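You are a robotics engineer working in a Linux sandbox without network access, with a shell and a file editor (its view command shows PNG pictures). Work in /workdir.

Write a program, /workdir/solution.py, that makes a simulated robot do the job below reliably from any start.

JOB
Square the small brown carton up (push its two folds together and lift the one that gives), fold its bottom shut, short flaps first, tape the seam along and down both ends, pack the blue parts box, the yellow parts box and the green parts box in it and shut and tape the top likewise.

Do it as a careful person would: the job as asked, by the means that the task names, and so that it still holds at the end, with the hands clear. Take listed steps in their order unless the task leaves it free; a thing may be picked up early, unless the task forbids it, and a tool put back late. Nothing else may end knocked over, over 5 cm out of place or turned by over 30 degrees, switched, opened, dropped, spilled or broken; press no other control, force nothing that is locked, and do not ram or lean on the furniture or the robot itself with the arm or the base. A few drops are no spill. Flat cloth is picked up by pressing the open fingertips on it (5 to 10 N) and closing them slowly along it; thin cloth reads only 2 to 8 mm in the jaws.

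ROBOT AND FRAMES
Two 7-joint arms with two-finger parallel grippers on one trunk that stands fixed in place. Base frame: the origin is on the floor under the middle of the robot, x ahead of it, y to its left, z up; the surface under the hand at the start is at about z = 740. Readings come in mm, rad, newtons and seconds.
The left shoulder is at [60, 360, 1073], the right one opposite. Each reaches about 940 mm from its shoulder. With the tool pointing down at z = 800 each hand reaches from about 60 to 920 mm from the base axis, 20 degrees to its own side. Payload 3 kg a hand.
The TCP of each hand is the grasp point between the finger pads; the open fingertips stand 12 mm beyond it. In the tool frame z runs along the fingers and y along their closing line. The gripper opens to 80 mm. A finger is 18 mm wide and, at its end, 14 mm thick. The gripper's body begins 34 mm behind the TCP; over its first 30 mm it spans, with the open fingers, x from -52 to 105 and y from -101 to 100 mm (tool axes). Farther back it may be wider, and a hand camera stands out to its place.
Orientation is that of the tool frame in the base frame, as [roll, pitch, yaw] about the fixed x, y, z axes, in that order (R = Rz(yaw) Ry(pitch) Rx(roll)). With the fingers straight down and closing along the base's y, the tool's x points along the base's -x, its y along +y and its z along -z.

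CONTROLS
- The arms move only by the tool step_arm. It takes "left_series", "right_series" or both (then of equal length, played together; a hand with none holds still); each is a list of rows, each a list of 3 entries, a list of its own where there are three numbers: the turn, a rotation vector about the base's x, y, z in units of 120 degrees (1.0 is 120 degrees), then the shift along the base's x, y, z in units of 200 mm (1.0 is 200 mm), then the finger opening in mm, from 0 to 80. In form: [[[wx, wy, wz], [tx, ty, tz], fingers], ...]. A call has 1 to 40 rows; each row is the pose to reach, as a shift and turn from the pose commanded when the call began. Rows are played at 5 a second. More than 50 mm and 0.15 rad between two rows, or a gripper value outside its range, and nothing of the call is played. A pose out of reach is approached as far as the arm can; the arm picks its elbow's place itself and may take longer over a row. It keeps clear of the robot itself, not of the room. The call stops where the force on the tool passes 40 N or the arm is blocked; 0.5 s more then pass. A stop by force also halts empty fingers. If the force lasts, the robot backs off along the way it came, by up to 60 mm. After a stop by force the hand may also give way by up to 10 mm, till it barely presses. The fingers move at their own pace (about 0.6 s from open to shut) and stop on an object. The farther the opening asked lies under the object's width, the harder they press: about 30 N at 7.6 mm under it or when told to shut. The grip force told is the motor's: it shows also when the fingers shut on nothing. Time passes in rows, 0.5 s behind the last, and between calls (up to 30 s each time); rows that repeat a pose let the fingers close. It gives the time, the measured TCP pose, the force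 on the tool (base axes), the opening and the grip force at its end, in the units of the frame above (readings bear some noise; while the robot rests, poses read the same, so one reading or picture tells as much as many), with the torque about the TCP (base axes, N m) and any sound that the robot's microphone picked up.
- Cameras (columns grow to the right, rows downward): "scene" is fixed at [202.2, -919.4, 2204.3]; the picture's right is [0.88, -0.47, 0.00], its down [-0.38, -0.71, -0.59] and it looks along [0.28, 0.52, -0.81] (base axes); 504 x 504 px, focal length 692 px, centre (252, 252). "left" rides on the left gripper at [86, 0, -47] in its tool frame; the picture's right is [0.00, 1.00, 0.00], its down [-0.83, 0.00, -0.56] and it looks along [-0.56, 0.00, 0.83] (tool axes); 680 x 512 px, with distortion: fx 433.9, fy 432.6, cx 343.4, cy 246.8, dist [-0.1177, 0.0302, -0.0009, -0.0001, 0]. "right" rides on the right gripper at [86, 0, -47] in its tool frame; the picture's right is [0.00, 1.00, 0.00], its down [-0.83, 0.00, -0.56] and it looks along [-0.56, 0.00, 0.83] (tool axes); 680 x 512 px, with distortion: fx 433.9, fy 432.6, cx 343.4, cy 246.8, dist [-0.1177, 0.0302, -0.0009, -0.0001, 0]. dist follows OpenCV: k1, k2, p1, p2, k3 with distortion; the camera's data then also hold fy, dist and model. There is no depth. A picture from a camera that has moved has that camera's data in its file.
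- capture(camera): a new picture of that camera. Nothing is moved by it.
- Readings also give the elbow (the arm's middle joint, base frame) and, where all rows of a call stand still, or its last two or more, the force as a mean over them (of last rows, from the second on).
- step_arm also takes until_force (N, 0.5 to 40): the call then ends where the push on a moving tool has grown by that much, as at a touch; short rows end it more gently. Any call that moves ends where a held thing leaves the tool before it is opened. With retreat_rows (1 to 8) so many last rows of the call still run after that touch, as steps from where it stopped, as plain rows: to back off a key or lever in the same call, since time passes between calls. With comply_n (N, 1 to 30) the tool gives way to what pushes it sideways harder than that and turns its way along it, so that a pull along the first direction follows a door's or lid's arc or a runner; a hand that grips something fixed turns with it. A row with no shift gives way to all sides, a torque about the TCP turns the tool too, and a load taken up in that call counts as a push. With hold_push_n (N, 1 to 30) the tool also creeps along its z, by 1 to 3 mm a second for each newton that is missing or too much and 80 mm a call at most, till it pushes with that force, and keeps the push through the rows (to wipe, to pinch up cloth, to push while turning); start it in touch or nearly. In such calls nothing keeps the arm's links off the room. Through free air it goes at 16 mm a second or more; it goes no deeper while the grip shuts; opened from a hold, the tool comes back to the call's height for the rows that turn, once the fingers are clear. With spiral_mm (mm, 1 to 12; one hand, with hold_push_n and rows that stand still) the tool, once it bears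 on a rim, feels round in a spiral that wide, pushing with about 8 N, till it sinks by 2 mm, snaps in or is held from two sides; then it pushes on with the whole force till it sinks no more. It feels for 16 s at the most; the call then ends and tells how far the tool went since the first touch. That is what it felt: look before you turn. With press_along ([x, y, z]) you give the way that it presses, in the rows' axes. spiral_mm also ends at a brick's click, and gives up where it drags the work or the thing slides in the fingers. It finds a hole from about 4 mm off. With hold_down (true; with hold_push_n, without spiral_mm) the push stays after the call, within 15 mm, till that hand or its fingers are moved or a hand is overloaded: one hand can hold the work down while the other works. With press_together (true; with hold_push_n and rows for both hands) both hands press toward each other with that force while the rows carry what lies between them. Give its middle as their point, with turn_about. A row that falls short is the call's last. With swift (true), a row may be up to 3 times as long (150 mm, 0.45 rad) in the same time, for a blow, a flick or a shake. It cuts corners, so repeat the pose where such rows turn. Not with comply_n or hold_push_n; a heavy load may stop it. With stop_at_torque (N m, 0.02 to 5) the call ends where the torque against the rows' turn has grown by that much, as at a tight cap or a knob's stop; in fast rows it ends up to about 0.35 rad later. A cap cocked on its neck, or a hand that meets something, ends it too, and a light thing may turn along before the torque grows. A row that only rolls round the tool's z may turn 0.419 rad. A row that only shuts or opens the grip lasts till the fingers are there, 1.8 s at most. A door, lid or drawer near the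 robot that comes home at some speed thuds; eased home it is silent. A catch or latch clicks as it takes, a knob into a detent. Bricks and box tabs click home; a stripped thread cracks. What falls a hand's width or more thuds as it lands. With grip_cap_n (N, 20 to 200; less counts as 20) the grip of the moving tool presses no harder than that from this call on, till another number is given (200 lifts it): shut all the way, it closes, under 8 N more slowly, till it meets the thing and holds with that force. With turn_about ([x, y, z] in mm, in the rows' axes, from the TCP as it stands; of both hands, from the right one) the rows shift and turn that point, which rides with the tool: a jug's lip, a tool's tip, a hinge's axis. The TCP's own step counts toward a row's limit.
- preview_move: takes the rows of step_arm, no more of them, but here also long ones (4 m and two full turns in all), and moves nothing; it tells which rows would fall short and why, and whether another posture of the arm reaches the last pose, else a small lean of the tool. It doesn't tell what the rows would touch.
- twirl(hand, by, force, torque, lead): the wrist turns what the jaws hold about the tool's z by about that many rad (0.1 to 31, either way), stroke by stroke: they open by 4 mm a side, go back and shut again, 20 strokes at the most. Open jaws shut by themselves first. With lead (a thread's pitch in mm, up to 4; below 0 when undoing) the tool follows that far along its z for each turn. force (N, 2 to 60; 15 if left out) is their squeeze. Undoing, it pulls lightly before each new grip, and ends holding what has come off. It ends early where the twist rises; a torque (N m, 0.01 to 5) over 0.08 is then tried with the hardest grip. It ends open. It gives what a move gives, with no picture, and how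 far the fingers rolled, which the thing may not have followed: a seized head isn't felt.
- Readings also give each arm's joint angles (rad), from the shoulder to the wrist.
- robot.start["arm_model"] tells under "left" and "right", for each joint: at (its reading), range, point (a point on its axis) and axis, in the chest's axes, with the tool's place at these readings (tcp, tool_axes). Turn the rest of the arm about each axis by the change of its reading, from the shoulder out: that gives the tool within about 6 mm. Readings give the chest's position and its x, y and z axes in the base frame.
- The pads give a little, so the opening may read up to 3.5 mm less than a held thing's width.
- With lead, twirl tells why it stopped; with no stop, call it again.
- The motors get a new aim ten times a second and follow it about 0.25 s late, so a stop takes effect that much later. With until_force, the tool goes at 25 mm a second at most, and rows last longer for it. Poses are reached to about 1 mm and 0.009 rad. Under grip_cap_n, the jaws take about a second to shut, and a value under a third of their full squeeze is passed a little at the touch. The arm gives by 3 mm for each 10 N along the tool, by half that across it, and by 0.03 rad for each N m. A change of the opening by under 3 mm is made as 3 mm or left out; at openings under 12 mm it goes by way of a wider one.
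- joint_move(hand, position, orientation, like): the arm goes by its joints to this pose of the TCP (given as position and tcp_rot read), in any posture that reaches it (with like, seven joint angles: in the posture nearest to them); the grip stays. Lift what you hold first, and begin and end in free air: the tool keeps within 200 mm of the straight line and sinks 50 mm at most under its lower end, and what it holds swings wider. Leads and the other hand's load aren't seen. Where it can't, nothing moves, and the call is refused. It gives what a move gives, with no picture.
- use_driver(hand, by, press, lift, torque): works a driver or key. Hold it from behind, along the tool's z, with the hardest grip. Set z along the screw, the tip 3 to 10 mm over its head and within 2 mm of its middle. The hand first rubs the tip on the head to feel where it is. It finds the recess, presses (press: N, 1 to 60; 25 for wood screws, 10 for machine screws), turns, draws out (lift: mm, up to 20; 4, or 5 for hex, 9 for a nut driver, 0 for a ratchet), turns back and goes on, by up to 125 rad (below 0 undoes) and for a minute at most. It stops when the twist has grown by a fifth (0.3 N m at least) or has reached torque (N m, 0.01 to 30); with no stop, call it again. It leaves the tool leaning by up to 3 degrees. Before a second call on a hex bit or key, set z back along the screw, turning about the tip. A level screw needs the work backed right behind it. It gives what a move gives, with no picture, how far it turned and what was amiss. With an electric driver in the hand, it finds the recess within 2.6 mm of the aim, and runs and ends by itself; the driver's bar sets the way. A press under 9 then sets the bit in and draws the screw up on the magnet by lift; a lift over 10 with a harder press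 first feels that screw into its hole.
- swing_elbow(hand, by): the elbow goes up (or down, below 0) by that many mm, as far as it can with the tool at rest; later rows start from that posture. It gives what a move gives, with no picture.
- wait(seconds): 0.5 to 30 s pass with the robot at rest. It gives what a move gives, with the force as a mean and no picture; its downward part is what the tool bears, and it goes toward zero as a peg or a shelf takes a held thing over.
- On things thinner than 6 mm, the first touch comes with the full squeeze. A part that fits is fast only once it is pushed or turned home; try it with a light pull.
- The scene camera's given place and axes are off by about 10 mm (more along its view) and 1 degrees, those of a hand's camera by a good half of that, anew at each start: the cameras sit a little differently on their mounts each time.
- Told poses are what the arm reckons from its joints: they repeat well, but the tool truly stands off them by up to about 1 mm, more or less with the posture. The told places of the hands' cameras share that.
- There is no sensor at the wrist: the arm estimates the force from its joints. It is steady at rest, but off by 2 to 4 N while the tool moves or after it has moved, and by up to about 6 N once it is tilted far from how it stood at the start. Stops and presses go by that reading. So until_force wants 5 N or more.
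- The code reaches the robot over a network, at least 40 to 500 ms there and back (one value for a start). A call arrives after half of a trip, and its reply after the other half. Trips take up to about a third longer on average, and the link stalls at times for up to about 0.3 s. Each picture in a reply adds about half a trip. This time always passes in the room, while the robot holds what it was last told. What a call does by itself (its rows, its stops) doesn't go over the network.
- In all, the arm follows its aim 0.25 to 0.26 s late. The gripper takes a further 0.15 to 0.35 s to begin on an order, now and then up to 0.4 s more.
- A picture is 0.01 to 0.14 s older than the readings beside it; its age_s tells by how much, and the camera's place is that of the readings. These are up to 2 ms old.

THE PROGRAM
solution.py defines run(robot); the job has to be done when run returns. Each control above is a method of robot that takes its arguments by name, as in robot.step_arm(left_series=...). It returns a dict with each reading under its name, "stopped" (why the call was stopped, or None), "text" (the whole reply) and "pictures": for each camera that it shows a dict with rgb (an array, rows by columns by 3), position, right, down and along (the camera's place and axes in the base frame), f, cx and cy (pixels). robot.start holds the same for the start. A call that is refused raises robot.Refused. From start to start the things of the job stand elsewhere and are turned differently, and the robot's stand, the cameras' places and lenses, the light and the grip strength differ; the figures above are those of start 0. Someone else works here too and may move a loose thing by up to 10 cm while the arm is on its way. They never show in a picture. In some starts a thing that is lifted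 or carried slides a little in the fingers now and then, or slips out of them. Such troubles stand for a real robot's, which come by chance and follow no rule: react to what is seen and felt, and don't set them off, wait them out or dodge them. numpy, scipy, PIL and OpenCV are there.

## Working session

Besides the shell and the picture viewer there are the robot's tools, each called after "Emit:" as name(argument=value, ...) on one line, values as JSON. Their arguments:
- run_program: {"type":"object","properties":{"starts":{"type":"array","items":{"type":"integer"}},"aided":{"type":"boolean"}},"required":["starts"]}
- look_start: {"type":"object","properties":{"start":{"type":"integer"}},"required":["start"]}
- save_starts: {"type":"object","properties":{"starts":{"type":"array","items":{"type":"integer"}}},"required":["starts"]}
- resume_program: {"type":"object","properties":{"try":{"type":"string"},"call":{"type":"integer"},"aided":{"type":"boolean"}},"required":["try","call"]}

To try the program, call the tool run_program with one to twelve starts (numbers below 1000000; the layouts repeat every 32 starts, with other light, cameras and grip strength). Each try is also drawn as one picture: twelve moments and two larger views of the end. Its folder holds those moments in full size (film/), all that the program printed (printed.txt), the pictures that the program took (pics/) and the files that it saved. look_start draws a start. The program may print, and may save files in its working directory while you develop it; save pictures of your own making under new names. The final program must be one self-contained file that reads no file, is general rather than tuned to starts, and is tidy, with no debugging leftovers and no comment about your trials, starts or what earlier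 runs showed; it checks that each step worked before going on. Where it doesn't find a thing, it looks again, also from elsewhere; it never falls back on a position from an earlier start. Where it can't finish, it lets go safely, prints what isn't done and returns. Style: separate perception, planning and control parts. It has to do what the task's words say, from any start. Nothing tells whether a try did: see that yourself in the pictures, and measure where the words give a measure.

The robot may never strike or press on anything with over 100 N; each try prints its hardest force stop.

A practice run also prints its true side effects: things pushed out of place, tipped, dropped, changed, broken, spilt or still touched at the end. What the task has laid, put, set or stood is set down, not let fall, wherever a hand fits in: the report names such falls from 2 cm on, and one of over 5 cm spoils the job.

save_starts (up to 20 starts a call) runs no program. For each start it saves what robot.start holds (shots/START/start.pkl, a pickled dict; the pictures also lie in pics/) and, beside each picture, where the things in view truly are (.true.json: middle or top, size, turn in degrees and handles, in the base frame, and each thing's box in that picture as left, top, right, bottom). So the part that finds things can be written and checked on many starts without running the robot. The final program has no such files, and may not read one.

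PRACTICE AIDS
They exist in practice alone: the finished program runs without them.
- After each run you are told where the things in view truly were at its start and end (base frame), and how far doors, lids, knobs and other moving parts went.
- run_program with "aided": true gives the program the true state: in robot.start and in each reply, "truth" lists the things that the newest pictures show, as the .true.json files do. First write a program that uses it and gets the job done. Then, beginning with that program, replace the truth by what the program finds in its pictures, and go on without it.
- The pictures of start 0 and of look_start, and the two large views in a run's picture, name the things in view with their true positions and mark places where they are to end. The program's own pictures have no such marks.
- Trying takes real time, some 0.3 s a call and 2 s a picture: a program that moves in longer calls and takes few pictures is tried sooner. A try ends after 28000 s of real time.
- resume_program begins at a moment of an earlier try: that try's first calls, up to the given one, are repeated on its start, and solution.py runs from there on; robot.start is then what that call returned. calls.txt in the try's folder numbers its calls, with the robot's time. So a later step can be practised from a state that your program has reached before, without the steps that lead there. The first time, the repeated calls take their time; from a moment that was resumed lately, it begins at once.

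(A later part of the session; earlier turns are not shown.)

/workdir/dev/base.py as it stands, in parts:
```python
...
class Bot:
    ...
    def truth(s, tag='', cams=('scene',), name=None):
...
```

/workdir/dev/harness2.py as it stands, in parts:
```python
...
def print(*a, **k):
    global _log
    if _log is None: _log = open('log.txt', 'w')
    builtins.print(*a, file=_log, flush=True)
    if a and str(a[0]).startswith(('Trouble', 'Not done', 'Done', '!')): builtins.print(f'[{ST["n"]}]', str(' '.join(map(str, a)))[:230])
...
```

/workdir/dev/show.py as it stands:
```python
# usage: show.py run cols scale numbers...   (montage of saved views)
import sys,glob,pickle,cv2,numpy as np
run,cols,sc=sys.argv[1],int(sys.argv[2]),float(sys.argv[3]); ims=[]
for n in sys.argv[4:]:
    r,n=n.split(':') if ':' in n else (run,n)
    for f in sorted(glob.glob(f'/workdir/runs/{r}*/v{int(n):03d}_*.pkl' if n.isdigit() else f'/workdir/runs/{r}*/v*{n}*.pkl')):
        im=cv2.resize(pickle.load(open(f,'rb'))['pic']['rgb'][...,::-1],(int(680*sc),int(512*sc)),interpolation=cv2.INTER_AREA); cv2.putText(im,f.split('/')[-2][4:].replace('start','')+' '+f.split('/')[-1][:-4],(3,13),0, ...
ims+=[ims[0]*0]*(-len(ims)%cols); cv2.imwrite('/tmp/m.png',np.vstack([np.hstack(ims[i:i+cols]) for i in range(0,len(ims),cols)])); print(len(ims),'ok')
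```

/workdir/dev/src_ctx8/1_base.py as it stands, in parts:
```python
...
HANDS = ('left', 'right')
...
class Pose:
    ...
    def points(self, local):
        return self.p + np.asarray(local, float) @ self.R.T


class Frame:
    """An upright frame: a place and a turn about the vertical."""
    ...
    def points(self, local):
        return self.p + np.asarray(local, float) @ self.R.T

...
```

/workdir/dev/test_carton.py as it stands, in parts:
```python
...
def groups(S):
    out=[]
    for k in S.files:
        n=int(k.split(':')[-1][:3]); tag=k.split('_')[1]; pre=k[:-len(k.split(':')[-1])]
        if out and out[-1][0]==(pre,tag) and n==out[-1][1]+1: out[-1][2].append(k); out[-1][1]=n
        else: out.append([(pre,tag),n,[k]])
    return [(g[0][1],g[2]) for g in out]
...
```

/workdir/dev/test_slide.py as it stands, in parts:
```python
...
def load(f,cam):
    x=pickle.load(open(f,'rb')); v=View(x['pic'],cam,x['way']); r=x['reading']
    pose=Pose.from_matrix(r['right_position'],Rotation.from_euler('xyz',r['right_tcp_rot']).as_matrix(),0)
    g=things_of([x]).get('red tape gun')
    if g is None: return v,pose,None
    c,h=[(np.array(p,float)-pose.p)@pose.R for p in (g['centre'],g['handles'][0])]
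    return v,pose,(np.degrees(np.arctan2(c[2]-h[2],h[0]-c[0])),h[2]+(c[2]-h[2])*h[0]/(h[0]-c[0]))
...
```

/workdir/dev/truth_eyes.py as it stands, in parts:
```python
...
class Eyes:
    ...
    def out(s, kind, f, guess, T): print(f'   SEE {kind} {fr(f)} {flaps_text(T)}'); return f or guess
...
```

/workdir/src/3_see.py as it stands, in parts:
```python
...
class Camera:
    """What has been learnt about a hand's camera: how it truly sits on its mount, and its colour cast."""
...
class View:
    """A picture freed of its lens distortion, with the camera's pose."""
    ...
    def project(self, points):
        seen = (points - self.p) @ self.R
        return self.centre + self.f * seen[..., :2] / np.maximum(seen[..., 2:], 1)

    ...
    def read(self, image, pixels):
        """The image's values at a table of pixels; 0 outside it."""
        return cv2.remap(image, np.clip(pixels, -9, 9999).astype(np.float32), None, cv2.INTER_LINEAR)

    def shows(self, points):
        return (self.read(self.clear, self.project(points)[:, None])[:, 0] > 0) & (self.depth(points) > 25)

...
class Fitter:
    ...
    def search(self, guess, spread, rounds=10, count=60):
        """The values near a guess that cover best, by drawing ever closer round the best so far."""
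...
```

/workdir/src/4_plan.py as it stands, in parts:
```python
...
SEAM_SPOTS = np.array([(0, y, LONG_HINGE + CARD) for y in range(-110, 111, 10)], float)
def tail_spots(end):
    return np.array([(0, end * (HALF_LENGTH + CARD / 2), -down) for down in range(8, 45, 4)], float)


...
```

Emit:
run_program(starts=[94,77,72,100,103,107,110,115], aided=true)

```text
start 94: the program ran to its end; ended at 998 s after 397 calls; force stops 0; side effects: none; picture: runs/067_start94/film.png
truly, at the start (base frame, mm): small brown carton middle [713.0, -246.0, 742.0], turned -101.0 degrees; blue parts box middle [625.0, 8.0, 760.0], turned 70.0 degrees; small brown carton inside top [669.0, -238.0, 828.0], turned -101.0 degrees; yellow parts box middle [743.0, 176.0, 760.0], turned 17.0 degrees; green parts box middle [750.0, -43.0, 760.0], turned 6.0 degrees; small brown carton front bottom flap middle [621.0, -228.0, 742.0], turned to 0.0 degrees (shut 90.0, open 0.0); small brown carton left bottom flap middle [631.0, -194.0, 749.0], turned to 0.0 degrees (shut 90.0, open 0.0); small brown carton back bottom flap middle [587.0, -395.0, 752.0], turned to 0.0 degrees (shut 90.0, open 0.0); small brown carton right bottom flap middle [584.0, -430.0, 745.0], turned to -0.0 degrees (shut 90.0, open 0.0); red button middle [640.0, 280.0, 746.0], turned -90.0 degrees; small brown carton left wall middle [720.0, -212.0, 749.0], turned to 2.0 degrees (shut 90.0, open 0.0); small brown carton back wall middle [679.0, -413.0, 752.0], turned to 178.0 degrees (shut 90.0, open 0.0); cream shaft socket middle [633.0, 359.0, 750.0], turned -80.0 degrees; small brown carton right wall middle [672.0, -448.0, 745.0], turned to 2.0 degrees (shut 90.0, open 0.0); blue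 upper shell middle [760.0, 260.0, 750.0], turned 5.0 degrees; white catch middle [699.0, 365.0, 745.0], turned -105.0 degrees
truly, at the end (base frame, mm): small brown carton middle [642.0, -314.0, 876.0], turned -15.0 degrees; blue parts box middle [655.0, 29.0, 760.0], turned -180.0 degrees; small brown carton inside top [664.0, -230.0, 921.0], turned -15.0 degrees; yellow parts box middle [743.0, 176.0, 760.0], turned 17.0 degrees; green parts box middle [620.0, 161.0, 760.0], turned 90.0 degrees; cream shaft socket middle [633.0, 359.0, 750.0], turned -80.0 degrees; yellow lock block middle [620.0, 455.0, 748.0], turned -70.0 degrees; red button middle [640.0, 280.0, 746.0], turned -90.0 degrees; small brown carton front bottom flap middle [653.0, -272.0, 927.0], turned to 90.2 degrees (shut 90.0, open 0.0); white catch middle [699.0, 365.0, 745.0], turned -105.0 degrees; small brown carton left bottom flap middle [591.0, -212.0, 923.0], turned to 90.0 degrees (shut 90.0, open 0.0); small brown carton left wall middle [550.0, -199.0, 876.0], turned to 87.7 degrees (shut 90.0, open 0.0); small brown carton front top flap middle [642.0, -313.0, 783.0], turned to 1.3 degrees (shut 90.0, open 0.0); red tape gun middle [724.0, -629.0, 769.0], turned 5.0 degrees; blue upper shell middle [760.0, 260.0, 750.0], turned 5.0 degrees
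truly, parts that move: small brown carton front bottom flap turns from 90 (shut) to 0 (open) degrees: 0 at the start, -4 to 90.3 on the way, 90.2 at the end; small brown carton left bottom flap turns from 90 (shut) to 0 (open) degrees: 0 at the start, 0 to 116.6 on the way, 90 at the end; small brown carton back bottom flap turns from 90 (shut) to 0 (open) degrees: 0 at the start, -3 to 90.3 on the way, 90.3 at the end; small brown carton right bottom flap turns from 90 (shut) to 0 (open) degrees: -0 at the start, -0.3 to 118.8 on the way, 90 at the end; small brown carton left wall turns from 90 (shut) to 0 (open) degrees: 2 at the start, 2 to 89.9 on the way, 87.7 at the end; small brown carton back wall turns from 90 (shut) to 0 (open) degrees: 178 at the start, 90.1 to 178 on the way, 92.3 at the end; small brown carton right wall turns from 90 (shut) to 0 (open) degrees: 2 at the start, 2 to 89.9 on the way, 87.7 at the end; small brown carton right top flap turns from 90 (shut) to 0 (open) degrees: -0 at the start, -0 to -0 on the way, -0 at the end
[30] ! moved green  [750. -43. 760.] -> [620. 161. 760.] tilt 0 in liftbox
[43] ! moved blue p [625.   8. 760.] -> [655.  29. 760.] tilt 0 in liftbox
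[183] Trouble in tape_seam: the tape does not reach down both ends.
[254] Trouble in tape_seam: the tape does not reach down both ends.
[325] Trouble in tape_seam: the tape does not reach down both ends.
[396] Trouble in tape_seam: the tape does not reach down both ends.
[397] Not done: shutting and taping its bottom; packing the blue parts box; packing the yellow parts box; packing the green parts box; shutting and taping its top.

start 77: the program ran to its end; ended at 990 s after 421 calls; force stops 0; side effects: none; picture: runs/067_start77/film.png
truly, at the start (base frame, mm): small brown carton middle [672.0, -248.0, 742.0], turned -88.0 degrees; blue parts box middle [689.0, -23.0, 760.0], turned -152.0 degrees; small brown carton inside top [628.0, -250.0, 828.0], turned -88.0 degrees; yellow parts box middle [906.0, -98.0, 760.0], turned 19.0 degrees; green parts box middle [826.0, 21.0, 760.0], turned -26.0 degrees; red button middle [640.0, 180.0, 746.0], turned -90.0 degrees; cream shaft socket middle [633.0, 258.0, 750.0], turned -80.0 degrees; white catch middle [699.0, 265.0, 745.0], turned -105.0 degrees; blue upper shell middle [760.0, 160.0, 750.0], turned 5.0 degrees; small brown carton back bottom flap middle [583.0, -421.0, 752.0], turned to 0.0 degrees (shut 90.0, open 0.0); small brown carton front bottom flap middle [578.0, -251.0, 742.0], turned to 0.0 degrees (shut 90.0, open 0.0); small brown carton left bottom flap middle [581.0, -216.0, 749.0], turned to 0.0 degrees (shut 90.0, open 0.0); steel spring middle [695.0, 345.0, 744.0], turned -90.0 degrees; yellow lock block middle [620.0, 355.0, 748.0], turned -70.0 degrees; small brown carton right bottom flap middle [588.0, -456.0, 745.0], turned to -0.0 degrees (shut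 90.0, open 0.0); small brown carton back wall middle [677.0, -418.0, 752.0], turned to 178.0 degrees (shut 90.0, open 0.0)
truly, at the end (base frame, mm): small brown carton middle [696.0, -319.0, 876.0], turned -7.0 degrees; blue parts box middle [620.0, 67.0, 760.0], turned -90.0 degrees; small brown carton inside top [707.0, -233.0, 921.0], turned -7.0 degrees; yellow parts box middle [704.0, 54.0, 760.0], turned 90.0 degrees; green parts box middle [826.0, 21.0, 760.0], turned -26.0 degrees; yellow lock block middle [620.0, 355.0, 748.0], turned -70.0 degrees; cream shaft socket middle [633.0, 258.0, 750.0], turned -80.0 degrees; small brown carton front bottom flap middle [701.0, -276.0, 927.0], turned to 90.2 degrees (shut 90.0, open 0.0); small brown carton left bottom flap middle [632.0, -225.0, 923.0], turned to 90.0 degrees (shut 90.0, open 0.0); white catch middle [699.0, 265.0, 745.0], turned -105.0 degrees; red button middle [640.0, 180.0, 746.0], turned -90.0 degrees; small brown carton left wall middle [589.0, -218.0, 876.0], turned to 87.7 degrees (shut 90.0, open 0.0); blue lower shell middle [755.0, 470.0, 752.0], turned -10.0 degrees
truly, parts that move: small brown carton back bottom flap turns from 90 (shut) to 0 (open) degrees: 0 at the start, -3 to 90.3 on the way, 90.3 at the end; small brown carton front bottom flap turns from 90 (shut) to 0 (open) degrees: 0 at the start, -4 to 90.3 on the way, 90.2 at the end; small brown carton left bottom flap turns from 90 (shut) to 0 (open) degrees: 0 at the start, 0 to 116.2 on the way, 90 at the end; small brown carton right bottom flap turns from 90 (shut) to 0 (open) degrees: -0 at the start, -0.5 to 119 on the way, 90 at the end; small brown carton back wall turns from 90 (shut) to 0 (open) degrees: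 178 at the start, 89.9 to 178 on the way, 92.3 at the end; small brown carton left wall turns from 90 (shut) to 0 (open) degrees: 2 at the start, 2 to 90.1 on the way, 87.7 at the end; small brown carton left top flap turns from 90 (shut) to 0 (open) degrees: 0 at the start, 0 to 0 on the way, 0 at the end; small brown carton right wall turns from 90 (shut) to 0 (open) degrees: 2 at the start, 2 to 90.1 on the way, 87.7 at the end
[31] ! moved blue p [689. -23. 760.] -> [620.  67. 760.] tilt 0 in liftbox
[53] ! moved yellow [691. -29. 760.] -> [704.  54. 760.] tilt 0 in liftbox
[204] Trouble in tape_seam: the tape does not reach down both ends.
[276] Trouble in tape_seam: the tape does not reach down both ends.
[348] Trouble in tape_seam: the tape does not reach down both ends.
[420] Trouble in tape_seam: the tape does not reach down both ends.
[421] Not done: shutting and taping its bottom; packing the blue parts box; packing the yellow parts box; packing the green parts box; shutting and taping its top; putting the tape gun back.

start 72: the program ran to its end; ended at 952 s after 396 calls; force stops 0; side effects: none; picture: runs/067_start72/film.png
truly, at the start (base frame, mm): small brown carton middle [737.0, -170.0, 742.0], turned -101.0 degrees; blue parts box middle [616.0, 123.0, 760.0], turned 87.0 degrees; small brown carton inside top [694.0, -161.0, 828.0], turned -101.0 degrees; yellow parts box middle [730.0, 40.0, 760.0], turned -93.0 degrees; green parts box middle [828.0, 120.0, 760.0], turned -109.0 degrees; red button middle [640.0, 280.0, 746.0], turned -90.0 degrees; blue upper shell middle [760.0, 260.0, 750.0], turned 5.0 degrees; small brown carton back bottom flap middle [612.0, -318.0, 752.0], turned to 0.0 degrees (shut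 90.0, open 0.0); small brown carton front bottom flap middle [645.0, -152.0, 742.0], turned to 0.0 degrees (shut 90.0, open 0.0); small brown carton right bottom flap middle [609.0, -353.0, 745.0], turned to -0.0 degrees (shut 90.0, open 0.0); cream shaft socket middle [633.0, 359.0, 750.0], turned -80.0 degrees; small brown carton left bottom flap middle [656.0, -118.0, 749.0], turned to 0.0 degrees (shut 90.0, open 0.0); white catch middle [699.0, 365.0, 745.0], turned -105.0 degrees; small brown carton back wall middle [704.0, -337.0, 752.0], turned to 178.0 degrees (shut 90.0, open 0.0); small brown carton right wall middle [697.0, -371.0, 745.0], turned to 2.0 degrees (shut 90.0, open 0.0); small brown carton left wall middle [744.0, -136.0, 749.0], turned to 2.0 degrees (shut 90.0, open 0.0)
truly, at the end (base frame, mm): small brown carton middle [655.0, -302.0, 876.0], turned -15.0 degrees; blue parts box middle [616.0, 123.0, 760.0], turned 87.0 degrees; small brown carton inside top [678.0, -218.0, 921.0], turned -15.0 degrees; yellow parts box middle [703.0, 55.0, 760.0], turned -89.0 degrees; green parts box middle [828.0, 120.0, 760.0], turned -109.0 degrees; cream shaft socket middle [633.0, 359.0, 750.0], turned -80.0 degrees; yellow lock block middle [620.0, 455.0, 748.0], turned -70.0 degrees; red button middle [640.0, 280.0, 746.0], turned -90.0 degrees; small brown carton front bottom flap middle [666.0, -260.0, 927.0], turned to 90.2 degrees (shut 90.0, open 0.0); white catch middle [699.0, 365.0, 745.0], turned -105.0 degrees; small brown carton left bottom flap middle [604.0, -199.0, 923.0], turned to 90.0 degrees (shut 90.0, open 0.0); small brown carton left wall middle [563.0, -186.0, 876.0], turned to 87.7 degrees (shut 90.0, open 0.0); small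 brown carton front top flap middle [655.0, -301.0, 783.0], turned to 0.9 degrees (shut 90.0, open 0.0); blue upper shell middle [760.0, 260.0, 750.0], turned 5.0 degrees
truly, parts that move: small brown carton back bottom flap turns from 90 (shut) to 0 (open) degrees: 0 at the start, -3 to 90.3 on the way, 90.3 at the end; small brown carton front bottom flap turns from 90 (shut) to 0 (open) degrees: 0 at the start, -4.4 to 90.3 on the way, 90.2 at the end; small brown carton right bottom flap turns from 90 (shut) to 0 (open) degrees: -0 at the start, -0.3 to 117.7 on the way, 90 at the end; small brown carton left bottom flap turns from 90 (shut) to 0 (open) degrees: 0 at the start, 0 to 116.4 on the way, 90 at the end; small brown carton back wall turns from 90 (shut) to 0 (open) degrees: 178 at the start, 89.9 to 178 on the way, 92.3 at the end; small brown carton right wall turns from 90 (shut) to 0 (open) degrees: 2 at the start, 2 to 90.1 on the way, 87.7 at the end; small brown carton left wall turns from 90 (shut) to 0 (open) degrees: 2 at the start, 2 to 90.1 on the way, 87.7 at the end; small brown carton back top flap turns from 90 (shut) to 0 (open) degrees: 0 at the start, -0.3 to 1.8 on the way, 0.6 at the end
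[30] ! moved yellow [730.  40. 760.] -> [703.  55. 760.] tilt 0 in liftbox
[182] Trouble in tape_seam: the tape does not reach down both ends.
[253] Trouble in tape_seam: the tape does not reach down both ends.
[324] Trouble in tape_seam: the tape does not reach down both ends.
[395] Trouble in tape_seam: the tape does not reach down both ends.
[396] Not done: shutting and taping its bottom; packing the blue parts box; packing the yellow parts box; packing the green parts box; shutting and taping its top.

start 100: the program ran to its end; ended at 934 s after 410 calls; force stops 0; side effects: none; picture: runs/067_start100/film.png
truly, at the start (base frame, mm): small brown carton middle [730.0, -100.0, 742.0], turned -90.0 degrees; blue parts box middle [602.0, 96.0, 760.0], turned -124.0 degrees; small brown carton inside top [685.0, -100.0, 828.0], turned -90.0 degrees; yellow parts box middle [730.0, 140.0, 760.0], turned -93.0 degrees; green parts box middle [903.0, 117.0, 760.0], turned -11.0 degrees; small brown carton back bottom flap middle [636.0, -270.0, 752.0], turned to 0.0 degrees (shut 90.0, open 0.0); small brown carton back wall middle [730.0, -270.0, 752.0], turned to 178.0 degrees (shut 90.0, open 0.0); small brown carton right bottom flap middle [640.0, -305.0, 745.0], turned to -0.0 degrees (shut 90.0, open 0.0); small brown carton right wall middle [730.0, -305.0, 745.0], turned to 2.0 degrees (shut 90.0, open 0.0); small brown carton front bottom flap middle [636.0, -100.0, 742.0], turned to 0.0 degrees (shut 90.0, open 0.0); small brown carton left bottom flap middle [640.0, -65.0, 749.0], turned to 0.0 degrees (shut 90.0, open 0.0); small brown carton back top flap middle [824.0, -270.0, 752.0], turned to 0.0 degrees (shut 90.0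, open 0.0); small brown carton left wall middle [730.0, -65.0, 749.0], turned to 2.0 degrees (shut 90.0, open 0.0); small brown carton right top flap middle [820.0, -305.0, 745.0], turned to -0.0 degrees (shut 90.0, open 0.0); red button middle [640.0, 380.0, 746.0], turned -90.0 degrees; small brown carton front top flap middle [824.0, -100.0, 742.0], turned to 0.0 degrees (shut 90.0, open 0.0)
truly, at the end (base frame, mm): small brown carton middle [653.0, -297.0, 792.0], turned 168.0 degrees; red button middle [640.0, 380.0, 746.0], turned -90.0 degrees; cream shaft socket middle [633.0, 459.0, 750.0], turned -80.0 degrees; yellow lock block middle [620.0, 555.0, 748.0], turned -70.0 degrees; white catch middle [699.0, 465.0, 745.0], turned -105.0 degrees; blue upper shell middle [760.0, 360.0, 750.0], turned 5.0 degrees; small brown carton front top flap middle [662.0, -255.0, 843.0], turned to 90.2 degrees (shut 90.0, open 0.0)
truly, parts that move: small brown carton back bottom flap turns from 90 (shut) to 0 (open) degrees: 0 at the start, -3 to 90.3 on the way, 90 at the end; small brown carton back wall turns from 90 (shut) to 0 (open) degrees: 178 at the start, 90 to 178 on the way, 90.8 at the end; small brown carton right bottom flap turns from 90 (shut) to 0 (open) degrees: -0 at the start, -0.6 to 117.4 on the way, 89.7 at the end; small brown carton right wall turns from 90 (shut) to 0 (open) degrees: 2 at the start, 2 to 90 on the way, 89.2 at the end; small brown carton front bottom flap turns from 90 (shut) to 0 (open) degrees: 0 at the start, -4.3 to 90.3 on the way, 90 at the end; small brown carton left bottom flap turns from 90 (shut) to 0 (open) degrees: 0 at the start, 0 to 117 on the way, 89.7 at the end; small brown carton back top flap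 turns from 90 (shut) to 0 (open) degrees: 0 at the start, -0.3 to 90.3 on the way, 90.3 at the end; small brown carton left wall turns from 90 (shut) to 0 (open) degrees: 2 at the start, 2 to 90 on the way, 89.2 at the end
[30] ! moved blue p [602.  96. 760.] -> [620. 163. 760.] tilt 0 in liftbox
[233] ! moved yellow [730. 140. 760.] -> [666. 114. 760.] tilt 0 in liftbox
[266] ! slip at [array([742.,  -7., 970.])] [('pack', 1877)] thud
[266] ! thud in [('pack', 1877)]
[266] Trouble in pack: the held thing has slipped out.
[410] Done.

start 103: the program ran to its end; ended at 851 s after 372 calls; force stops 0; side effects: none; picture: runs/067_start103/film.png
truly, at the start (base frame, mm): small brown carton middle [730.0, -200.0, 742.0], turned -90.0 degrees; blue parts box middle [643.0, 27.0, 760.0], turned 81.0 degrees; small brown carton inside top [685.0, -200.0, 828.0], turned -90.0 degrees; yellow parts box middle [758.0, 112.0, 760.0], turned -160.0 degrees; green parts box middle [874.0, -10.0, 760.0], turned -101.0 degrees; red button middle [640.0, 280.0, 746.0], turned -90.0 degrees; blue upper shell middle [760.0, 260.0, 750.0], turned 5.0 degrees; small brown carton back bottom flap middle [636.0, -370.0, 752.0], turned to 0.0 degrees (shut 90.0, open 0.0); cream shaft socket middle [633.0, 359.0, 750.0], turned -80.0 degrees; white catch middle [699.0, 365.0, 745.0], turned -105.0 degrees; small brown carton right bottom flap middle [640.0, -405.0, 745.0], turned to -0.0 degrees (shut 90.0, open 0.0); small brown carton front bottom flap middle [636.0, -200.0, 742.0], turned to 0.0 degrees (shut 90.0, open 0.0); small brown carton left bottom flap middle [640.0, -165.0, 749.0], turned to 0.0 degrees (shut 90.0, open 0.0); small brown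 carton back wall middle [730.0, -370.0, 752.0], turned to 178.0 degrees (shut 90.0, open 0.0); steel spring middle [695.0, 445.0, 744.0], turned -90.0 degrees; yellow lock block middle [620.0, 455.0, 748.0], turned -70.0 degrees
truly, at the end (base frame, mm): small brown carton middle [655.0, -296.0, 792.0], turned 170.0 degrees; blue parts box middle [586.0, -176.0, 767.0], turned 81.0 degrees; yellow parts box middle [757.0, -207.0, 767.0], turned -100.0 degrees; green parts box middle [890.0, -24.0, 760.0], turned -102.0 degrees; cream shaft socket middle [633.0, 359.0, 750.0], turned -80.0 degrees; yellow lock block middle [620.0, 455.0, 748.0], turned -70.0 degrees; red button middle [640.0, 280.0, 746.0], turned -90.0 degrees; small brown carton front top flap middle [655.0, -296.0, 886.0], turned to 0.3 degrees (shut 90.0, open 0.0); white catch middle [699.0, 365.0, 745.0], turned -105.0 degrees; steel spring middle [695.0, 445.0, 744.0], turned -90.0 degrees; small brown carton right top flap middle [547.0, -189.0, 882.0], turned to -0.0 degrees (shut 90.0, open 0.0); blue upper shell middle [760.0, 260.0, 750.0], turned 5.0 degrees
truly, parts that move: small brown carton back bottom flap turns from 90 (shut) to 0 (open) degrees: 0 at the start, -3 to 90.3 on the way, 90 at the end; small brown carton right bottom flap turns from 90 (shut) to 0 (open) degrees: -0 at the start, -0.1 to 117.7 on the way, 89.8 at the end; small brown carton front bottom flap turns from 90 (shut) to 0 (open) degrees: 0 at the start, -4.9 to 90.3 on the way, 90.1 at the end; small brown carton left bottom flap turns from 90 (shut) to 0 (open) degrees: 0 at the start, 0 to 116.3 on the way, 89.8 at the end; small brown carton back wall turns from 90 (shut) to 0 (open) degrees: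 178 at the start, 90.5 to 178 on the way, 92.3 at the end; small brown carton left wall turns from 90 (shut) to 0 (open) degrees: 2 at the start, 2 to 89.5 on the way, 87.7 at the end; small brown carton right wall turns from 90 (shut) to 0 (open) degrees: 2 at the start, 2 to 89.5 on the way, 87.7 at the end; small brown carton back top flap turns from 90 (shut) to 0 (open) degrees: 0 at the start, -0.2 to 1.7 on the way, 0.2 at the end
[31] ! moved blue p [643.  27. 760.] -> [620.  67. 760.] tilt 0 in liftbox
[275] ! moved yellow [758. 112. 760.] -> [632. 151. 760.] tilt 0 in liftbox
[275] Trouble in pack: the parts boxes do not stay where they are put.
[324] Trouble in pack: there is no way to get the parts boxes within reach.
[349] Trouble in pack: there is no way to get the parts boxes within reach.
[372] Trouble in pack: there is no way to get the parts boxes within reach.
[372] Not done: packing the green parts box; shutting and taping its top.

start 107: the program ran to its end; ended at 1015 s after 378 calls; force stops 0; side effects: none; picture: runs/067_start107/film.png
truly, at the start (base frame, mm): small brown carton middle [667.0, -208.0, 742.0], turned -79.0 degrees; blue parts box middle [661.0, 160.0, 760.0], turned -132.0 degrees; small brown carton inside top [623.0, -216.0, 828.0], turned -79.0 degrees; yellow parts box middle [827.0, 99.0, 760.0], turned 93.0 degrees; green parts box middle [716.0, -5.0, 760.0], turned 104.0 degrees; small brown carton front bottom flap middle [575.0, -226.0, 742.0], turned to 0.0 degrees (shut 90.0, open 0.0); small brown carton left bottom flap middle [572.0, -190.0, 749.0], turned to 0.0 degrees (shut 90.0, open 0.0); small brown carton back bottom flap middle [606.0, -393.0, 752.0], turned to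 0.0 degrees (shut 90.0, open 0.0); small brown carton right bottom flap middle [617.0, -426.0, 745.0], turned to -0.0 degrees (shut 90.0, open 0.0); small brown carton left wall middle [660.0, -174.0, 749.0], turned to 2.0 degrees (shut 90.0, open 0.0); red button middle [640.0, 280.0, 746.0], turned -90.0 degrees; small brown carton back wall middle [699.0, -375.0, 752.0], turned to 178.0 degrees (shut 90.0, open 0.0); cream shaft socket middle [633.0, 359.0, 750.0], turned -80.0 degrees; small brown carton left top flap middle [749.0, -157.0, 749.0], turned to 0.0 degrees (shut 90.0, open 0.0); small brown carton front top flap middle [759.0, -191.0, 742.0], turned to 0.0 degrees (shut 90.0, open 0.0); blue upper shell middle [760.0, 260.0, 750.0], turned 5.0 degrees
truly, at the end (base frame, mm): small brown carton middle [663.0, -313.0, 876.0], turned -11.0 degrees; small brown carton inside top [679.0, -227.0, 921.0], turned -11.0 degrees; green parts box middle [750.0, 87.0, 760.0], turned 105.0 degrees; small brown carton front bottom flap middle [671.0, -270.0, 927.0], turned to 90.2 degrees (shut 90.0, open 0.0); white catch middle [699.0, 365.0, 745.0], turned -105.0 degrees; small brown carton left bottom flap middle [605.0, -214.0, 923.0], turned to 90.0 degrees (shut 90.0, open 0.0); small brown carton left wall middle [563.0, -204.0, 876.0], turned to 87.7 degrees (shut 90.0, open 0.0); small brown carton front top flap middle [663.0, -312.0, 783.0], turned to 0.8 degrees (shut 90.0, open 0.0); blue upper shell middle [760.0, 260.0, 750.0], turned 5.0 degrees
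truly, parts that move: small brown carton front bottom flap turns from 90 (shut) to 0 (open) degrees: 0 at the start, -4.4 to 90.3 on the way, 90.2 at the end; small brown carton left bottom flap turns from 90 (shut) to 0 (open) degrees: 0 at the start, 0 to 115.6 on the way, 90 at the end; small brown carton back bottom flap turns from 90 (shut) to 0 (open) degrees: 0 at the start, -3 to 90.3 on the way, 90.3 at the end; small brown carton right bottom flap turns from 90 (shut) to 0 (open) degrees: -0 at the start, -0 to 119.7 on the way, 90 at the end; small brown carton left wall turns from 90 (shut) to 0 (open) degrees: 2 at the start, 2 to 89.9 on the way, 87.7 at the end; small brown carton back wall turns from 90 (shut) to 0 (open) degrees: 178 at the start, 90.1 to 178 on the way, 92.3 at the end; small brown carton left top flap turns from 90 (shut) to 0 (open) degrees: 0 at the start, 0 to 0 on the way, 0 at the end; small brown carton front top flap turns from 90 (shut) to 0 (open) degrees: 0 at the start, 0 to 4 on the way, 0.8 at the end
[23] ! moved green  [716.  -5. 760.] -> [750.  87. 760.] tilt 0 in pick
[163] Trouble in tape_seam: the tape does not reach down both ends.
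[234] Trouble in tape_seam: the tape does not reach down both ends.
[305] Trouble in tape_seam: the tape does not reach down both ends.
[377] Trouble in tape_seam: the tape does not reach down both ends.
[378] Not done: shutting and taping its bottom; packing the blue parts box; packing the yellow parts box; packing the green parts box; shutting and taping its top.

start 110: the program ran to its end; ended at 284 s after 100 calls; force stops 0; side effects: none; picture: runs/067_start110/film.png
truly, at the start (base frame, mm): small brown carton middle [730.0, -250.0, 742.0], turned -90.0 degrees; blue parts box middle [602.0, -6.0, 760.0], turned 40.0 degrees; small brown carton inside top [685.0, -250.0, 828.0], turned -90.0 degrees; yellow parts box middle [735.0, 74.0, 760.0], turned -50.0 degrees; green parts box middle [857.0, -65.0, 760.0], turned 53.0 degrees; small brown carton front bottom flap middle [636.0, -250.0, 742.0], turned to 0.0 degrees (shut 90.0, open 0.0); small brown carton left bottom flap middle [640.0, -215.0, 749.0], turned to 0.0 degrees (shut 90.0, open 0.0); red button middle [640.0, 230.0, 746.0], turned -90.0 degrees; small brown carton back bottom flap middle [636.0, -420.0, 752.0], turned to 0.0 degrees (shut 90.0, open 0.0); cream shaft socket middle [633.0, 309.0, 750.0], turned -80.0 degrees; blue upper shell middle [760.0, 210.0, 750.0], turned 5.0 degrees; small brown carton right bottom flap middle [640.0, -455.0, 745.0], turned to -0.0 degrees (shut 90.0, open 0.0); white catch middle [699.0, 315.0, 745.0], turned -105.0 degrees; small brown carton left wall middle [730.0, -215.0, 749.0], turned to 2.0 degrees (shut 90.0, open 0.0); small brown carton back wall middle [730.0, -420.0, 752.0], turned to 178.0 degrees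 (shut 90.0, open 0.0); yellow lock block middle [620.0, 405.0, 748.0], turned -70.0 degrees
truly, at the end (base frame, mm): small brown carton middle [730.0, -250.0, 742.0], turned -90.0 degrees; blue parts box middle [602.0, -6.0, 760.0], turned 40.0 degrees; small brown carton inside top [685.0, -250.0, 828.0], turned -90.0 degrees; yellow parts box middle [630.0, 149.0, 760.0], turned 0.0 degrees; green parts box middle [918.0, -37.0, 760.0], turned 52.0 degrees; yellow lock block middle [620.0, 405.0, 748.0], turned -70.0 degrees; cream shaft socket middle [633.0, 309.0, 750.0], turned -80.0 degrees; steel spring middle [695.0, 395.0, 744.0], turned -90.0 degrees; red button middle [640.0, 230.0, 746.0], turned -90.0 degrees; small brown carton right bottom flap middle [640.0, -455.0, 745.0], turned to -0.0 degrees (shut 90.0, open 0.0); small brown carton back bottom flap middle [636.0, -420.0, 752.0], turned to 0.0 degrees (shut 90.0, open 0.0); white catch middle [699.0, 315.0, 745.0], turned -105.0 degrees; small brown carton right wall middle [730.0, -455.0, 745.0], turned to 2.0 degrees (shut 90.0, open 0.0)
truly, parts that move: small brown carton front bottom flap turns from 90 (shut) to 0 (open) degrees: 0 at the start, 0 to 0 on the way, 0 at the end; small brown carton left bottom flap turns from 90 (shut) to 0 (open) degrees: 0 at the start, 0 to 0 on the way, 0 at the end; small brown carton back bottom flap turns from 90 (shut) to 0 (open) degrees: 0 at the start, 0 to 0 on the way, 0 at the end; small brown carton right bottom flap turns from 90 (shut) to 0 (open) degrees: -0 at the start, -0 to -0 on the way, -0 at the end; small brown carton left wall turns from 90 (shut) to 0 (open) degrees: 2 at the start, 2 to 2 on the way, 2 at the end; small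 brown carton back wall turns from 90 (shut) to 0 (open) degrees: 178 at the start, 178 to 178 on the way, 178 at the end; small brown carton right wall turns from 90 (shut) to 0 (open) degrees: 2 at the start, 2 to 2 on the way, 2 at the end; small brown carton right top flap turns from 90 (shut) to 0 (open) degrees: -0 at the start, -0 to -0 on the way, -0 at the end
[30] ! moved yellow [735.  74. 760.] -> [630. 149. 760.] tilt 0 in liftbox
[34] ! moved green  [857. -65. 760.] -> [918. -37. 760.] tilt 0 in dragbox
[34] Trouble in square_up: there is no way to get the parts boxes within reach.
[58] Trouble in square_up: there is no way to get the parts boxes within reach.
[79] Trouble in square_up: there is no way to get the parts boxes within reach.
[100] Trouble in square_up: there is no way to get the parts boxes within reach.
[100] Not done: squaring the carton up; shutting and taping its bottom; packing the blue parts box; packing the yellow parts box; packing the green parts box; shutting and taping its top.

start 115: the program ran to its end; ended at 956 s after 411 calls; force stops 0; side effects: none; picture: runs/067_start115/film.png
truly, at the start (base frame, mm): small brown carton middle [730.0, -300.0, 742.0], turned -90.0 degrees; blue parts box middle [655.0, -41.0, 760.0], turned 94.0 degrees; small brown carton inside top [685.0, -300.0, 828.0], turned -90.0 degrees; yellow parts box middle [730.0, -60.0, 760.0], turned -93.0 degrees; green parts box middle [839.0, -95.0, 760.0], turned 122.0 degrees; red button middle [640.0, 180.0, 746.0], turned -90.0 degrees; small brown carton back bottom flap middle [636.0, -470.0, 752.0], turned to 0.0 degrees (shut 90.0, open 0.0); small brown carton front bottom flap middle [636.0, -300.0, 742.0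], turned to 0.0 degrees (shut 90.0, open 0.0); cream shaft socket middle [633.0, 258.0, 750.0], turned -80.0 degrees; small brown carton left bottom flap middle [640.0, -265.0, 749.0], turned to 0.0 degrees (shut 90.0, open 0.0); small brown carton right bottom flap middle [640.0, -505.0, 745.0], turned to -0.0 degrees (shut 90.0, open 0.0); blue upper shell middle [760.0, 160.0, 750.0], turned 5.0 degrees; small brown carton back wall middle [730.0, -470.0, 752.0], turned to 178.0 degrees (shut 90.0, open 0.0); white catch middle [699.0, 265.0, 745.0], turned -105.0 degrees; small brown carton left wall middle [730.0, -265.0, 749.0], turned to 2.0 degrees (shut 90.0, open 0.0); small brown carton right wall middle [730.0, -505.0, 745.0], turned to 2.0 degrees (shut 90.0, open 0.0)
truly, at the end (base frame, mm): small brown carton middle [670.0, -318.0, 876.0], turned -11.0 degrees; blue parts box middle [630.0, 55.0, 760.0], turned 94.0 degrees; small brown carton inside top [686.0, -233.0, 921.0], turned -11.0 degrees; yellow parts box middle [714.0, 55.0, 760.0], turned -96.0 degrees; green parts box middle [871.0, 55.0, 760.0], turned 120.0 degrees; small brown carton front bottom flap middle [678.0, -276.0, 927.0], turned to 90.2 degrees (shut 90.0, open 0.0); small brown carton left bottom flap middle [611.0, -220.0, 923.0], turned to 90.0 degrees (shut 90.0, open 0.0); small brown carton left wall middle [569.0, -211.0, 876.0], turned to 87.7 degrees (shut 90.0, open 0.0); small brown carton front top flap middle [670.0, -317.0, 783.0], turned to 0.8 degrees (shut 90.0, open 0.0)
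truly, parts that move: small brown carton back bottom flap turns from 90 (shut) to 0 (open) degrees: 0 at the start, -3 to 90.3 on the way, 90.3 at the end; small brown carton front bottom flap turns from 90 (shut) to 0 (open) degrees: 0 at the start, -3.7 to 90.3 on the way, 90.2 at the end; small brown carton left bottom flap turns from 90 (shut) to 0 (open) degrees: 0 at the start, 0 to 116 on the way, 90 at the end; small brown carton right bottom flap turns from 90 (shut) to 0 (open) degrees: -0 at the start, -0.2 to 117.9 on the way, 90 at the end; small brown carton back wall turns from 90 (shut) to 0 (open) degrees: 178 at the start, 89.5 to 178 on the way, 92.3 at the end; small brown carton left wall turns from 90 (shut) to 0 (open) degrees: 2 at the start, 2 to 90.5 on the way, 87.7 at the end; small brown carton right wall turns from 90 (shut) to 0 (open) degrees: 2 at the start, 2 to 90.5 on the way, 87.7 at the end; small brown carton back top flap turns from 90 (shut) to 0 (open) degrees: 0 at the start, -0.3 to 2.4 on the way, 0.6 at the end
[42] ! moved yellow [730. -60. 760.] -> [ 803. -110.  760.] tilt 0 in pick
[194] Trouble in tape_seam: the tape does not reach down both ends.
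[266] Trouble in tape_seam: the tape does not reach down both ends.
[338] Trouble in tape_seam: the tape does not reach down both ends.
[410] Trouble in tape_seam: the tape does not reach down both ends.
[411] Not done: shutting and taping its bottom; packing the blue parts box; packing the yellow parts box; packing the green parts box; shutting and taping its top.
```

```bash
cd /workdir; for d in runs/067*; do echo $d; grep "TAPE" $d/log.txt | grep -v "\] \[" | head -4 | cut -c1-100; done; python3 dev/show.py 067_start94 3 0.6 182 067_start77:203 067_start103:$(ls runs/067_start103/*inspect* | sed -n 3p | sed 's/.*v\([0-9]*\)_.*/\1/')
```

```text
runs/067_start100
    [169] TAPE 1.00 [17, 14, 15, 12, 13, 14, 17, 17, 20, 22]
    [172] TAPE 1.00 [61, 61, 61, 58, 55, 53, 54, 49, 48, 45]
    [406] TAPE 1.00 [26, 28, 30, 33, 36, 38, 39, 39, 39, 39]
    [409] TAPE 1.00 [50, 47, 44, 43, 41, 40, 40, 37, 36, 36]
runs/067_start103
    [170] TAPE 1.00 [11, 12, 14, 16, 15, 16, 19, 21, 25, 27]
    [173] TAPE 1.00 [62, 61, 62, 57, 59, 57, 58, 56, 56, 54]
runs/067_start107
    [163] TAPE 0.00 [14, 10, 9, 8, 8, 8, 7, 10, 11, 14]
    [234] TAPE 0.00 [13, 9, 8, 6, 7, 7, 6, 7, 10, 11]
    [305] TAPE 0.00 [14, 10, 7, 6, 5, 7, 5, 6, 8, 10]
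    [377] TAPE 0.00 [14, 9, 6, 8, 6, 6, 5, 6, 7, 8]
runs/067_start110
runs/067_start115
    [194] TAPE 0.00 [12, 11, 11, 9, 10, 11, 13, 16, 15, 19]
    [266] TAPE 0.00 [12, 10, 9, 8, 8, 9, 11, 12, 15, 14]
    [338] TAPE 0.00 [11, 9, 10, 9, 7, 10, 8, 9, 13, 14]
    [410] TAPE 0.00 [9, 10, 9, 6, 8, 8, 10, 11, 12, 13]
runs/067_start72
    [182] TAPE 0.00 [11, 10, 10, 11, 11, 10, 12, 16, 17, 21]
    [253] TAPE 0.00 [11, 9, 9, 10, 11, 7, 10, 14, 16, 18]
    [324] TAPE 0.00 [10, 11, 8, 8, 10, 12, 11, 15, 17, 19]
    [395] TAPE 0.00 [9, 10, 9, 10, 12, 11, 14, 14, 18, 19]
runs/067_start77
    [204] TAPE 0.00 [11, 11, 9, 9, 9, 10, 11, 11, 11, 11]
    [276] TAPE 0.00 [13, 10, 7, 8, 7, 8, 9, 9, 9, 11]
    [348] TAPE 0.00 [15, 13, 9, 9, 7, 7, 6, 6, 6, 7]
    [420] TAPE 0.00 [18, 14, 13, 12, 9, 8, 9, 7, 8, 10]
runs/067_start94
    [183] TAPE 0.00 [12, 11, 11, 9, 11, 13, 14, 16, 18, 21]
    [254] TAPE 0.00 [12, 10, 11, 10, 11, 12, 13, 16, 19, 21]
    [325] TAPE 0.00 [11, 13, 10, 10, 11, 12, 14, 16, 19, 21]
    [396] TAPE 0.00 [12, 10, 9, 10, 11, 12, 14, 15, 18, 21]
3 ok
```

View /tmp/m.png

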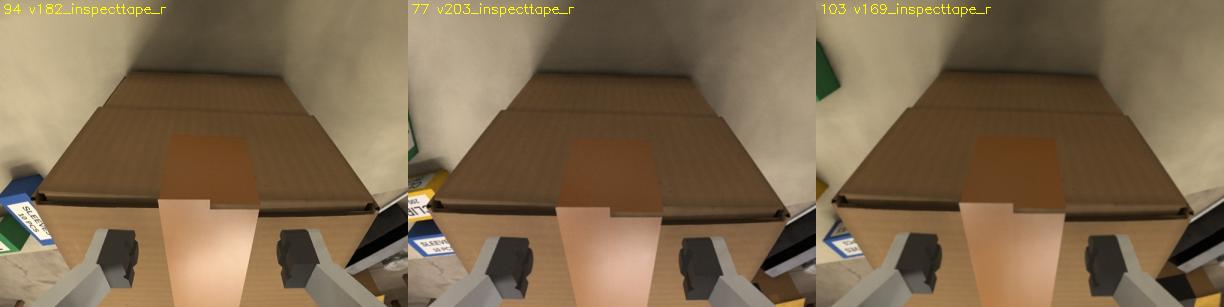

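```bash
cd /workdir; cat > dev/test_tape.py <<'E'
import sys,glob,pickle,re
for f in ('1_base','2_ctrl','3_see','4_plan'): exec(compile(open(f'/workdir/src/{f}.py').read(),f,'exec'))
exec(open('/workdir/dev/truth.py').read())
def meas(v,c,spots):
    pts=c.points(spots+np.array([-46,-12,12,46])[:,None,None]*X); sh=v.shows(pts.reshape(-1,3)).reshape(4,-1).all(0); out=[]
    for w in ((0,1),(1,0),(1,1),(2,1)):
        y=v.read(cv2.GaussianBlur(v.shades[...,1:]@np.float32(w),None,1.5),v.project(pts)); d=(y[1:3].min(0)-y[::3].max(0))[sh]
        out.append(f'{100*d.min():.0f}..{100*d.max():.0f}' if len(d) else '-')
    return f'n{sh.sum()} '+' '.join(out)
for d in sorted(sum([glob.glob('/workdir/runs/'+a+'*') for a in sys.argv[1:]],[])):
    log=open(d+'/log.txt').read(); cams={h:Camera() for h in HANDS}
    m=re.search(r'CALIB True \[\(array\(\[(.*?)\]\).*?array\(\[(.*?)\]\)',log)
    if m:
        for h,g in zip(HANDS,m.groups()): cams[h].mount=np.array(g.split(','),float)
    for m in list(re.finditer(r'\[(\d+)\] CARTON inspect_tape \[(.*?)\] (\S+)',log))[:2]:
        n=int(m[1]); c=Frame(np.array(m[2].split(),float),float(m[3])); out=[]
        fs=[f for f in sorted(glob.glob(d+'/v*inspecttape*')) if n-1<=int(f.split('/v')[-1][:3])<=n+10]
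        for k,f in enumerate(fs):
            x=pickle.load(open(f,'rb')); v=View(x['pic'],cams[x['cam']],x['way'])
            out.append(meas(v,c,SEAM_SPOTS if k<2 else tail_spots(2*k-5)))
        print(d[-4:],n,' | '.join(out))
E
python3 dev/test_tape.py 067 063_start94 063_start77
```

```text
rt77 200 n23 -2..55 -2..22 -3..77 -5..98 | n23 -1..49 -1..21 -2..69 -3..89 | n10 19..22 14..16 34..37 48..53 | n10 47..54 20..22 67..75 87..97
rt77 423 n23 48..54 20..22 69..75 90..97 | n23 -4..49 6..21 2..71 7..92 | n10 12..16 11..12 24..29 35..42 | n10 51..57 21..22 72..79 93..101
rt94 180 n23 51..56 21..22 73..77 94..99 | n23 8..49 10..21 18..70 28..91 | n10 20..27 15..17 35..43 49..60 | n10 47..54 20..22 68..76 88..98
rt94 408 n23 -19..0 -9..-0 -29..0 -38..0 | n23 -32..0 -98..-0 -77..-0 -175..-1 | n9 -2..14 -1..12 -2..27 -2..39 | n10 -1..51 -1..21 -2..72 -3..92
t100 164 n23 50..56 20..22 71..78 92..100 | n23 8..48 10..21 18..70 28..91 | n10 12..22 12..14 26..37 39..51 | n10 45..61 21..23 66..84 87..106
t100 401 n23 51..55 20..23 72..77 92..100 | n23 -3..48 6..21 3..69 9..90 | n10 26..39 16..18 42..57 58..75 | n10 35..50 19..22 55..72 74..94
t103 165 n23 51..56 21..22 72..78 92..100 | n23 11..50 11..21 22..72 34..94 | n10 11..27 12..16 24..43 36..59 | n10 54..62 20..22 74..84 94..107
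t107 158 n23 51..57 19..22 72..79 92..102 | n23 7..48 10..20 18..69 28..90 | n10 7..14 11..13 18..28 29..41
t107 229 n23 50..57 20..22 73..79 94..101 | n23 7..48 10..21 17..68 28..89 | n10 6..13 10..14 16..27 26..41
t115 189 n23 50..56 21..22 72..78 94..99 | n23 5..48 9..22 14..69 24..91 | n10 9..19 11..13 21..32 32..46
t115 261 n23 50..55 21..22 72..77 93..99 | n23 3..49 10..22 13..70 22..92 | n10 7..15 10..13 20..28 32..41
rt72 177 n23 49..56 20..22 72..78 93..100 | n23 8..50 11..22 19..71 30..93 | n10 9..20 11..13 21..34 32..48
rt72 248 n23 50..56 20..22 71..78 93..100 | n23 12..48 12..21 24..70 36..91 | n10 7..18 11..14 20..32 32..46
rt77 199 n23 50..55 20..22 72..77 92..98 | n23 9..49 11..21 21..70 32..91 | n10 9..11 11..13 20..24 31..37
rt77 271 n23 50..56 19..22 71..78 92..100 | n23 8..49 11..21 19..70 30..91 | n10 7..13 11..13 18..26 29..38
rt94 178 n23 51..56 21..22 73..77 94..99 | n23 10..50 11..21 21..71 32..92 | n10 9..21 12..14 22..36 35..51
rt94 249 n23 51..55 21..22 72..77 93..99 | n23 9..50 11..21 20..71 31..92 | n10 10..21 12..15 23..36 35..51
```

```bash
cd /workdir; awk '/== pack/{c++} c>=3' runs/067_start103/log.txt | grep -v inhand | head -60 | cut -c1-210; grep -v inhand runs/067_start110/log.txt | head -20 | cut -c1-250
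```

```text
== pack @301 t=654
    [303] BOX yellow [630.7 151.5 740. ] 90 40 err [-1.3  0.5  0.3]  (0.86, 375, 0.97) 0.2s 
    [305] BOX yellow [630.4 151.8 740. ] 91 40 err [-1.6  0.8  1. ]  (0.92, 288, 0.83) 0.1s 
    HELD pack yello c[ 7.9 -0.5 13.1]  tilt 3 g50.8
    [311] CARTON see_carton [ 665.4 -210.   839.6] 80.5 op91.7 [ 1.  0. -0.  1.] err[ 0.   0.2  0.9 -0.6] [ 0.  0. -0.  1.] (8, 0.98, 1309, 0.87) 1.2s 
    [324] CARTON see_carton [ 666.6 -210.2  839.6] 80.2 op91.9 [ 1. -0.  0.  1.] err[-0.2  0.3  0.6 -0.4] [ 0. -0. -0.  1.] (8, 0.97, 1865, 0.85) 1.8s 
== pack @324 t=704
Trouble in pack: there is no way to get the parts boxes within reach.
== look_round @326 t=742
    [344] CARTON look_round [ 665.7 -210.2  839.6] 80.0 op92.2 [ 1. -0.  1. -0.] err[-0.5  1.2  0.4 -0.1] [ 1. -0.  0. -0.] (8, 0.93, 4924, 0.86) 1.2s 
    [344] GUN [ 715.4 -641.1  769. ] 5.1 err [-3.3  1.3  0.1] (0.95, 1099) 0.4s
    [348] BOX green [889.8 -23.  740. ] 79 40 err [-0.2  1.   0.7]  (0.68, 873, 0.98) (0.68, 912, 0.98) 11 more 3.1s 
== pack @349 t=781
Trouble in pack: there is no way to get the parts boxes within reach.
== look_round @349 t=781
    [367] CARTON look_round [ 665.7 -210.4  839.6] 80.2 op92.1 [ 1. -0.  1. -0.] err[-0.6  1.2  0.6 -0.2] [ 1. -0.  0. -0.] (8, 0.94, 4893, 0.86) 1.1s 
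    [367] GUN [ 715.8 -641.6  769. ] 4.6 err [-3.   0.7 -0.4] (0.96, 1099) 0.4s
    [371] BOX green [888.9 -22.6 740. ] 78 40 err [-1.1  1.4  0.4]  (0.65, 900, 0.98) (0.64, 936, 0.98) 12 more 4.0s 
== pack @372 t=851
Trouble in pack: there is no way to get the parts boxes within reach.
== look_round @372 t=851
Not done: packing the green parts box; shutting and taping its top.
== look_round @0 t=0
CALIB True [(array([-0.6, -0.2,  0.2,  5.2, -0.4,  3.2]), [0.07000000029802322, 0.15000000596046448]), (array([ 0.3, -0.5, -0.1, -1. ,  1.1, -1.8]), [0.07000000029802322, 0.1599999964237213])] 9.3s
    [18] CARTON look_round [ 730.6 -249.9  740. ] -0.0 op2.0 [ 0.  0.  0. -0.] err[ 0.6  0.1 -0.  -0. ] [ 0.  0.  0. -0.] (8, 1.0, 6107, 0.74) 1.7s 
    [18] GUN [ 717.8 -692.7  769. ] 4.8 err [-0.9  0.4 -0.2] (0.96, 855) 0.9s
    [18] BOX blue [602.3  -5.7 740. ] 40 40 err [0.3 0.3 0.3]  (1.0, 1380, 0.98) 1.0s 
    [18] BOX yellow [736.2  74.3 740. ] -50 40 err [ 1.2  0.3 -0.5]  (0.91, 1344, 0.99) 1.5s 
    [18] BOX green [858.4 -65.6 740. ] 53 40 err [ 1.4 -0.6 -0. ]  (0.95, 1237, 0.98) 1.7s 
== square_up @19 t=38
  PLAN [('yellow', 'lift', 'left', [632.0, 150.0], 0), ('green', 'drag', 'left', [752.0, 66.0], 53), ('blue', 'lift', 'left', [620.0, 18.0], 90)] 14.1s
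    [21] BOX yellow [736.2  73.7 740. ] -50 40 err [ 1.2 -0.3 -0.1]  (0.99, 294, 0.97) 0.1s 
    [23] BOX yellow [736.2  73.4 740. ] -50 40 err [ 1.2 -0.6 -0.1]  (1.0, 337, 0.97) 0.1s 
! moved yellow [735.  74. 760.] -> [630. 149. 760.] tilt 0 in liftbox
    [30] BOX yellow [632.  149.5 740. ] -0 40 err [ 2.   0.5 -0. ]  (0.99, 297, 0.97) 0.2s 
    [32] BOX green [857.6 -64.8 740. ] 53 40 err [ 0.6  0.2 -0.4]  (1.0, 354, 0.97) 0.1s 
  [33] approach:1808 | l lag[ 0.1 -0.3  2.1] F[-1.  -1.   5.1] g0.0   
! moved green  [857. -65. 760.] -> [918. -37. 760.] tilt 0 in dragbox
    [34] BOX green [918.7 -36.8 740. ] 53 40 err [0.7 0.2 0.5]  (0.37, 307, 0.45) (0.99, 253, 0.93) 0.1s 
Trouble in square_up: there is no way to get the parts boxes within reach.
== look_round @37 t=112
    [55] CARTON look_round [ 730.7 -250.   740. ] -0.0 op1.9 [-0.  0.  0. -0.] err[ 0.7  0.  -0.  -0.1] [-0.  0.  0. -0.] (8, 1.0, 5729, 0.77) 1.2s 
```

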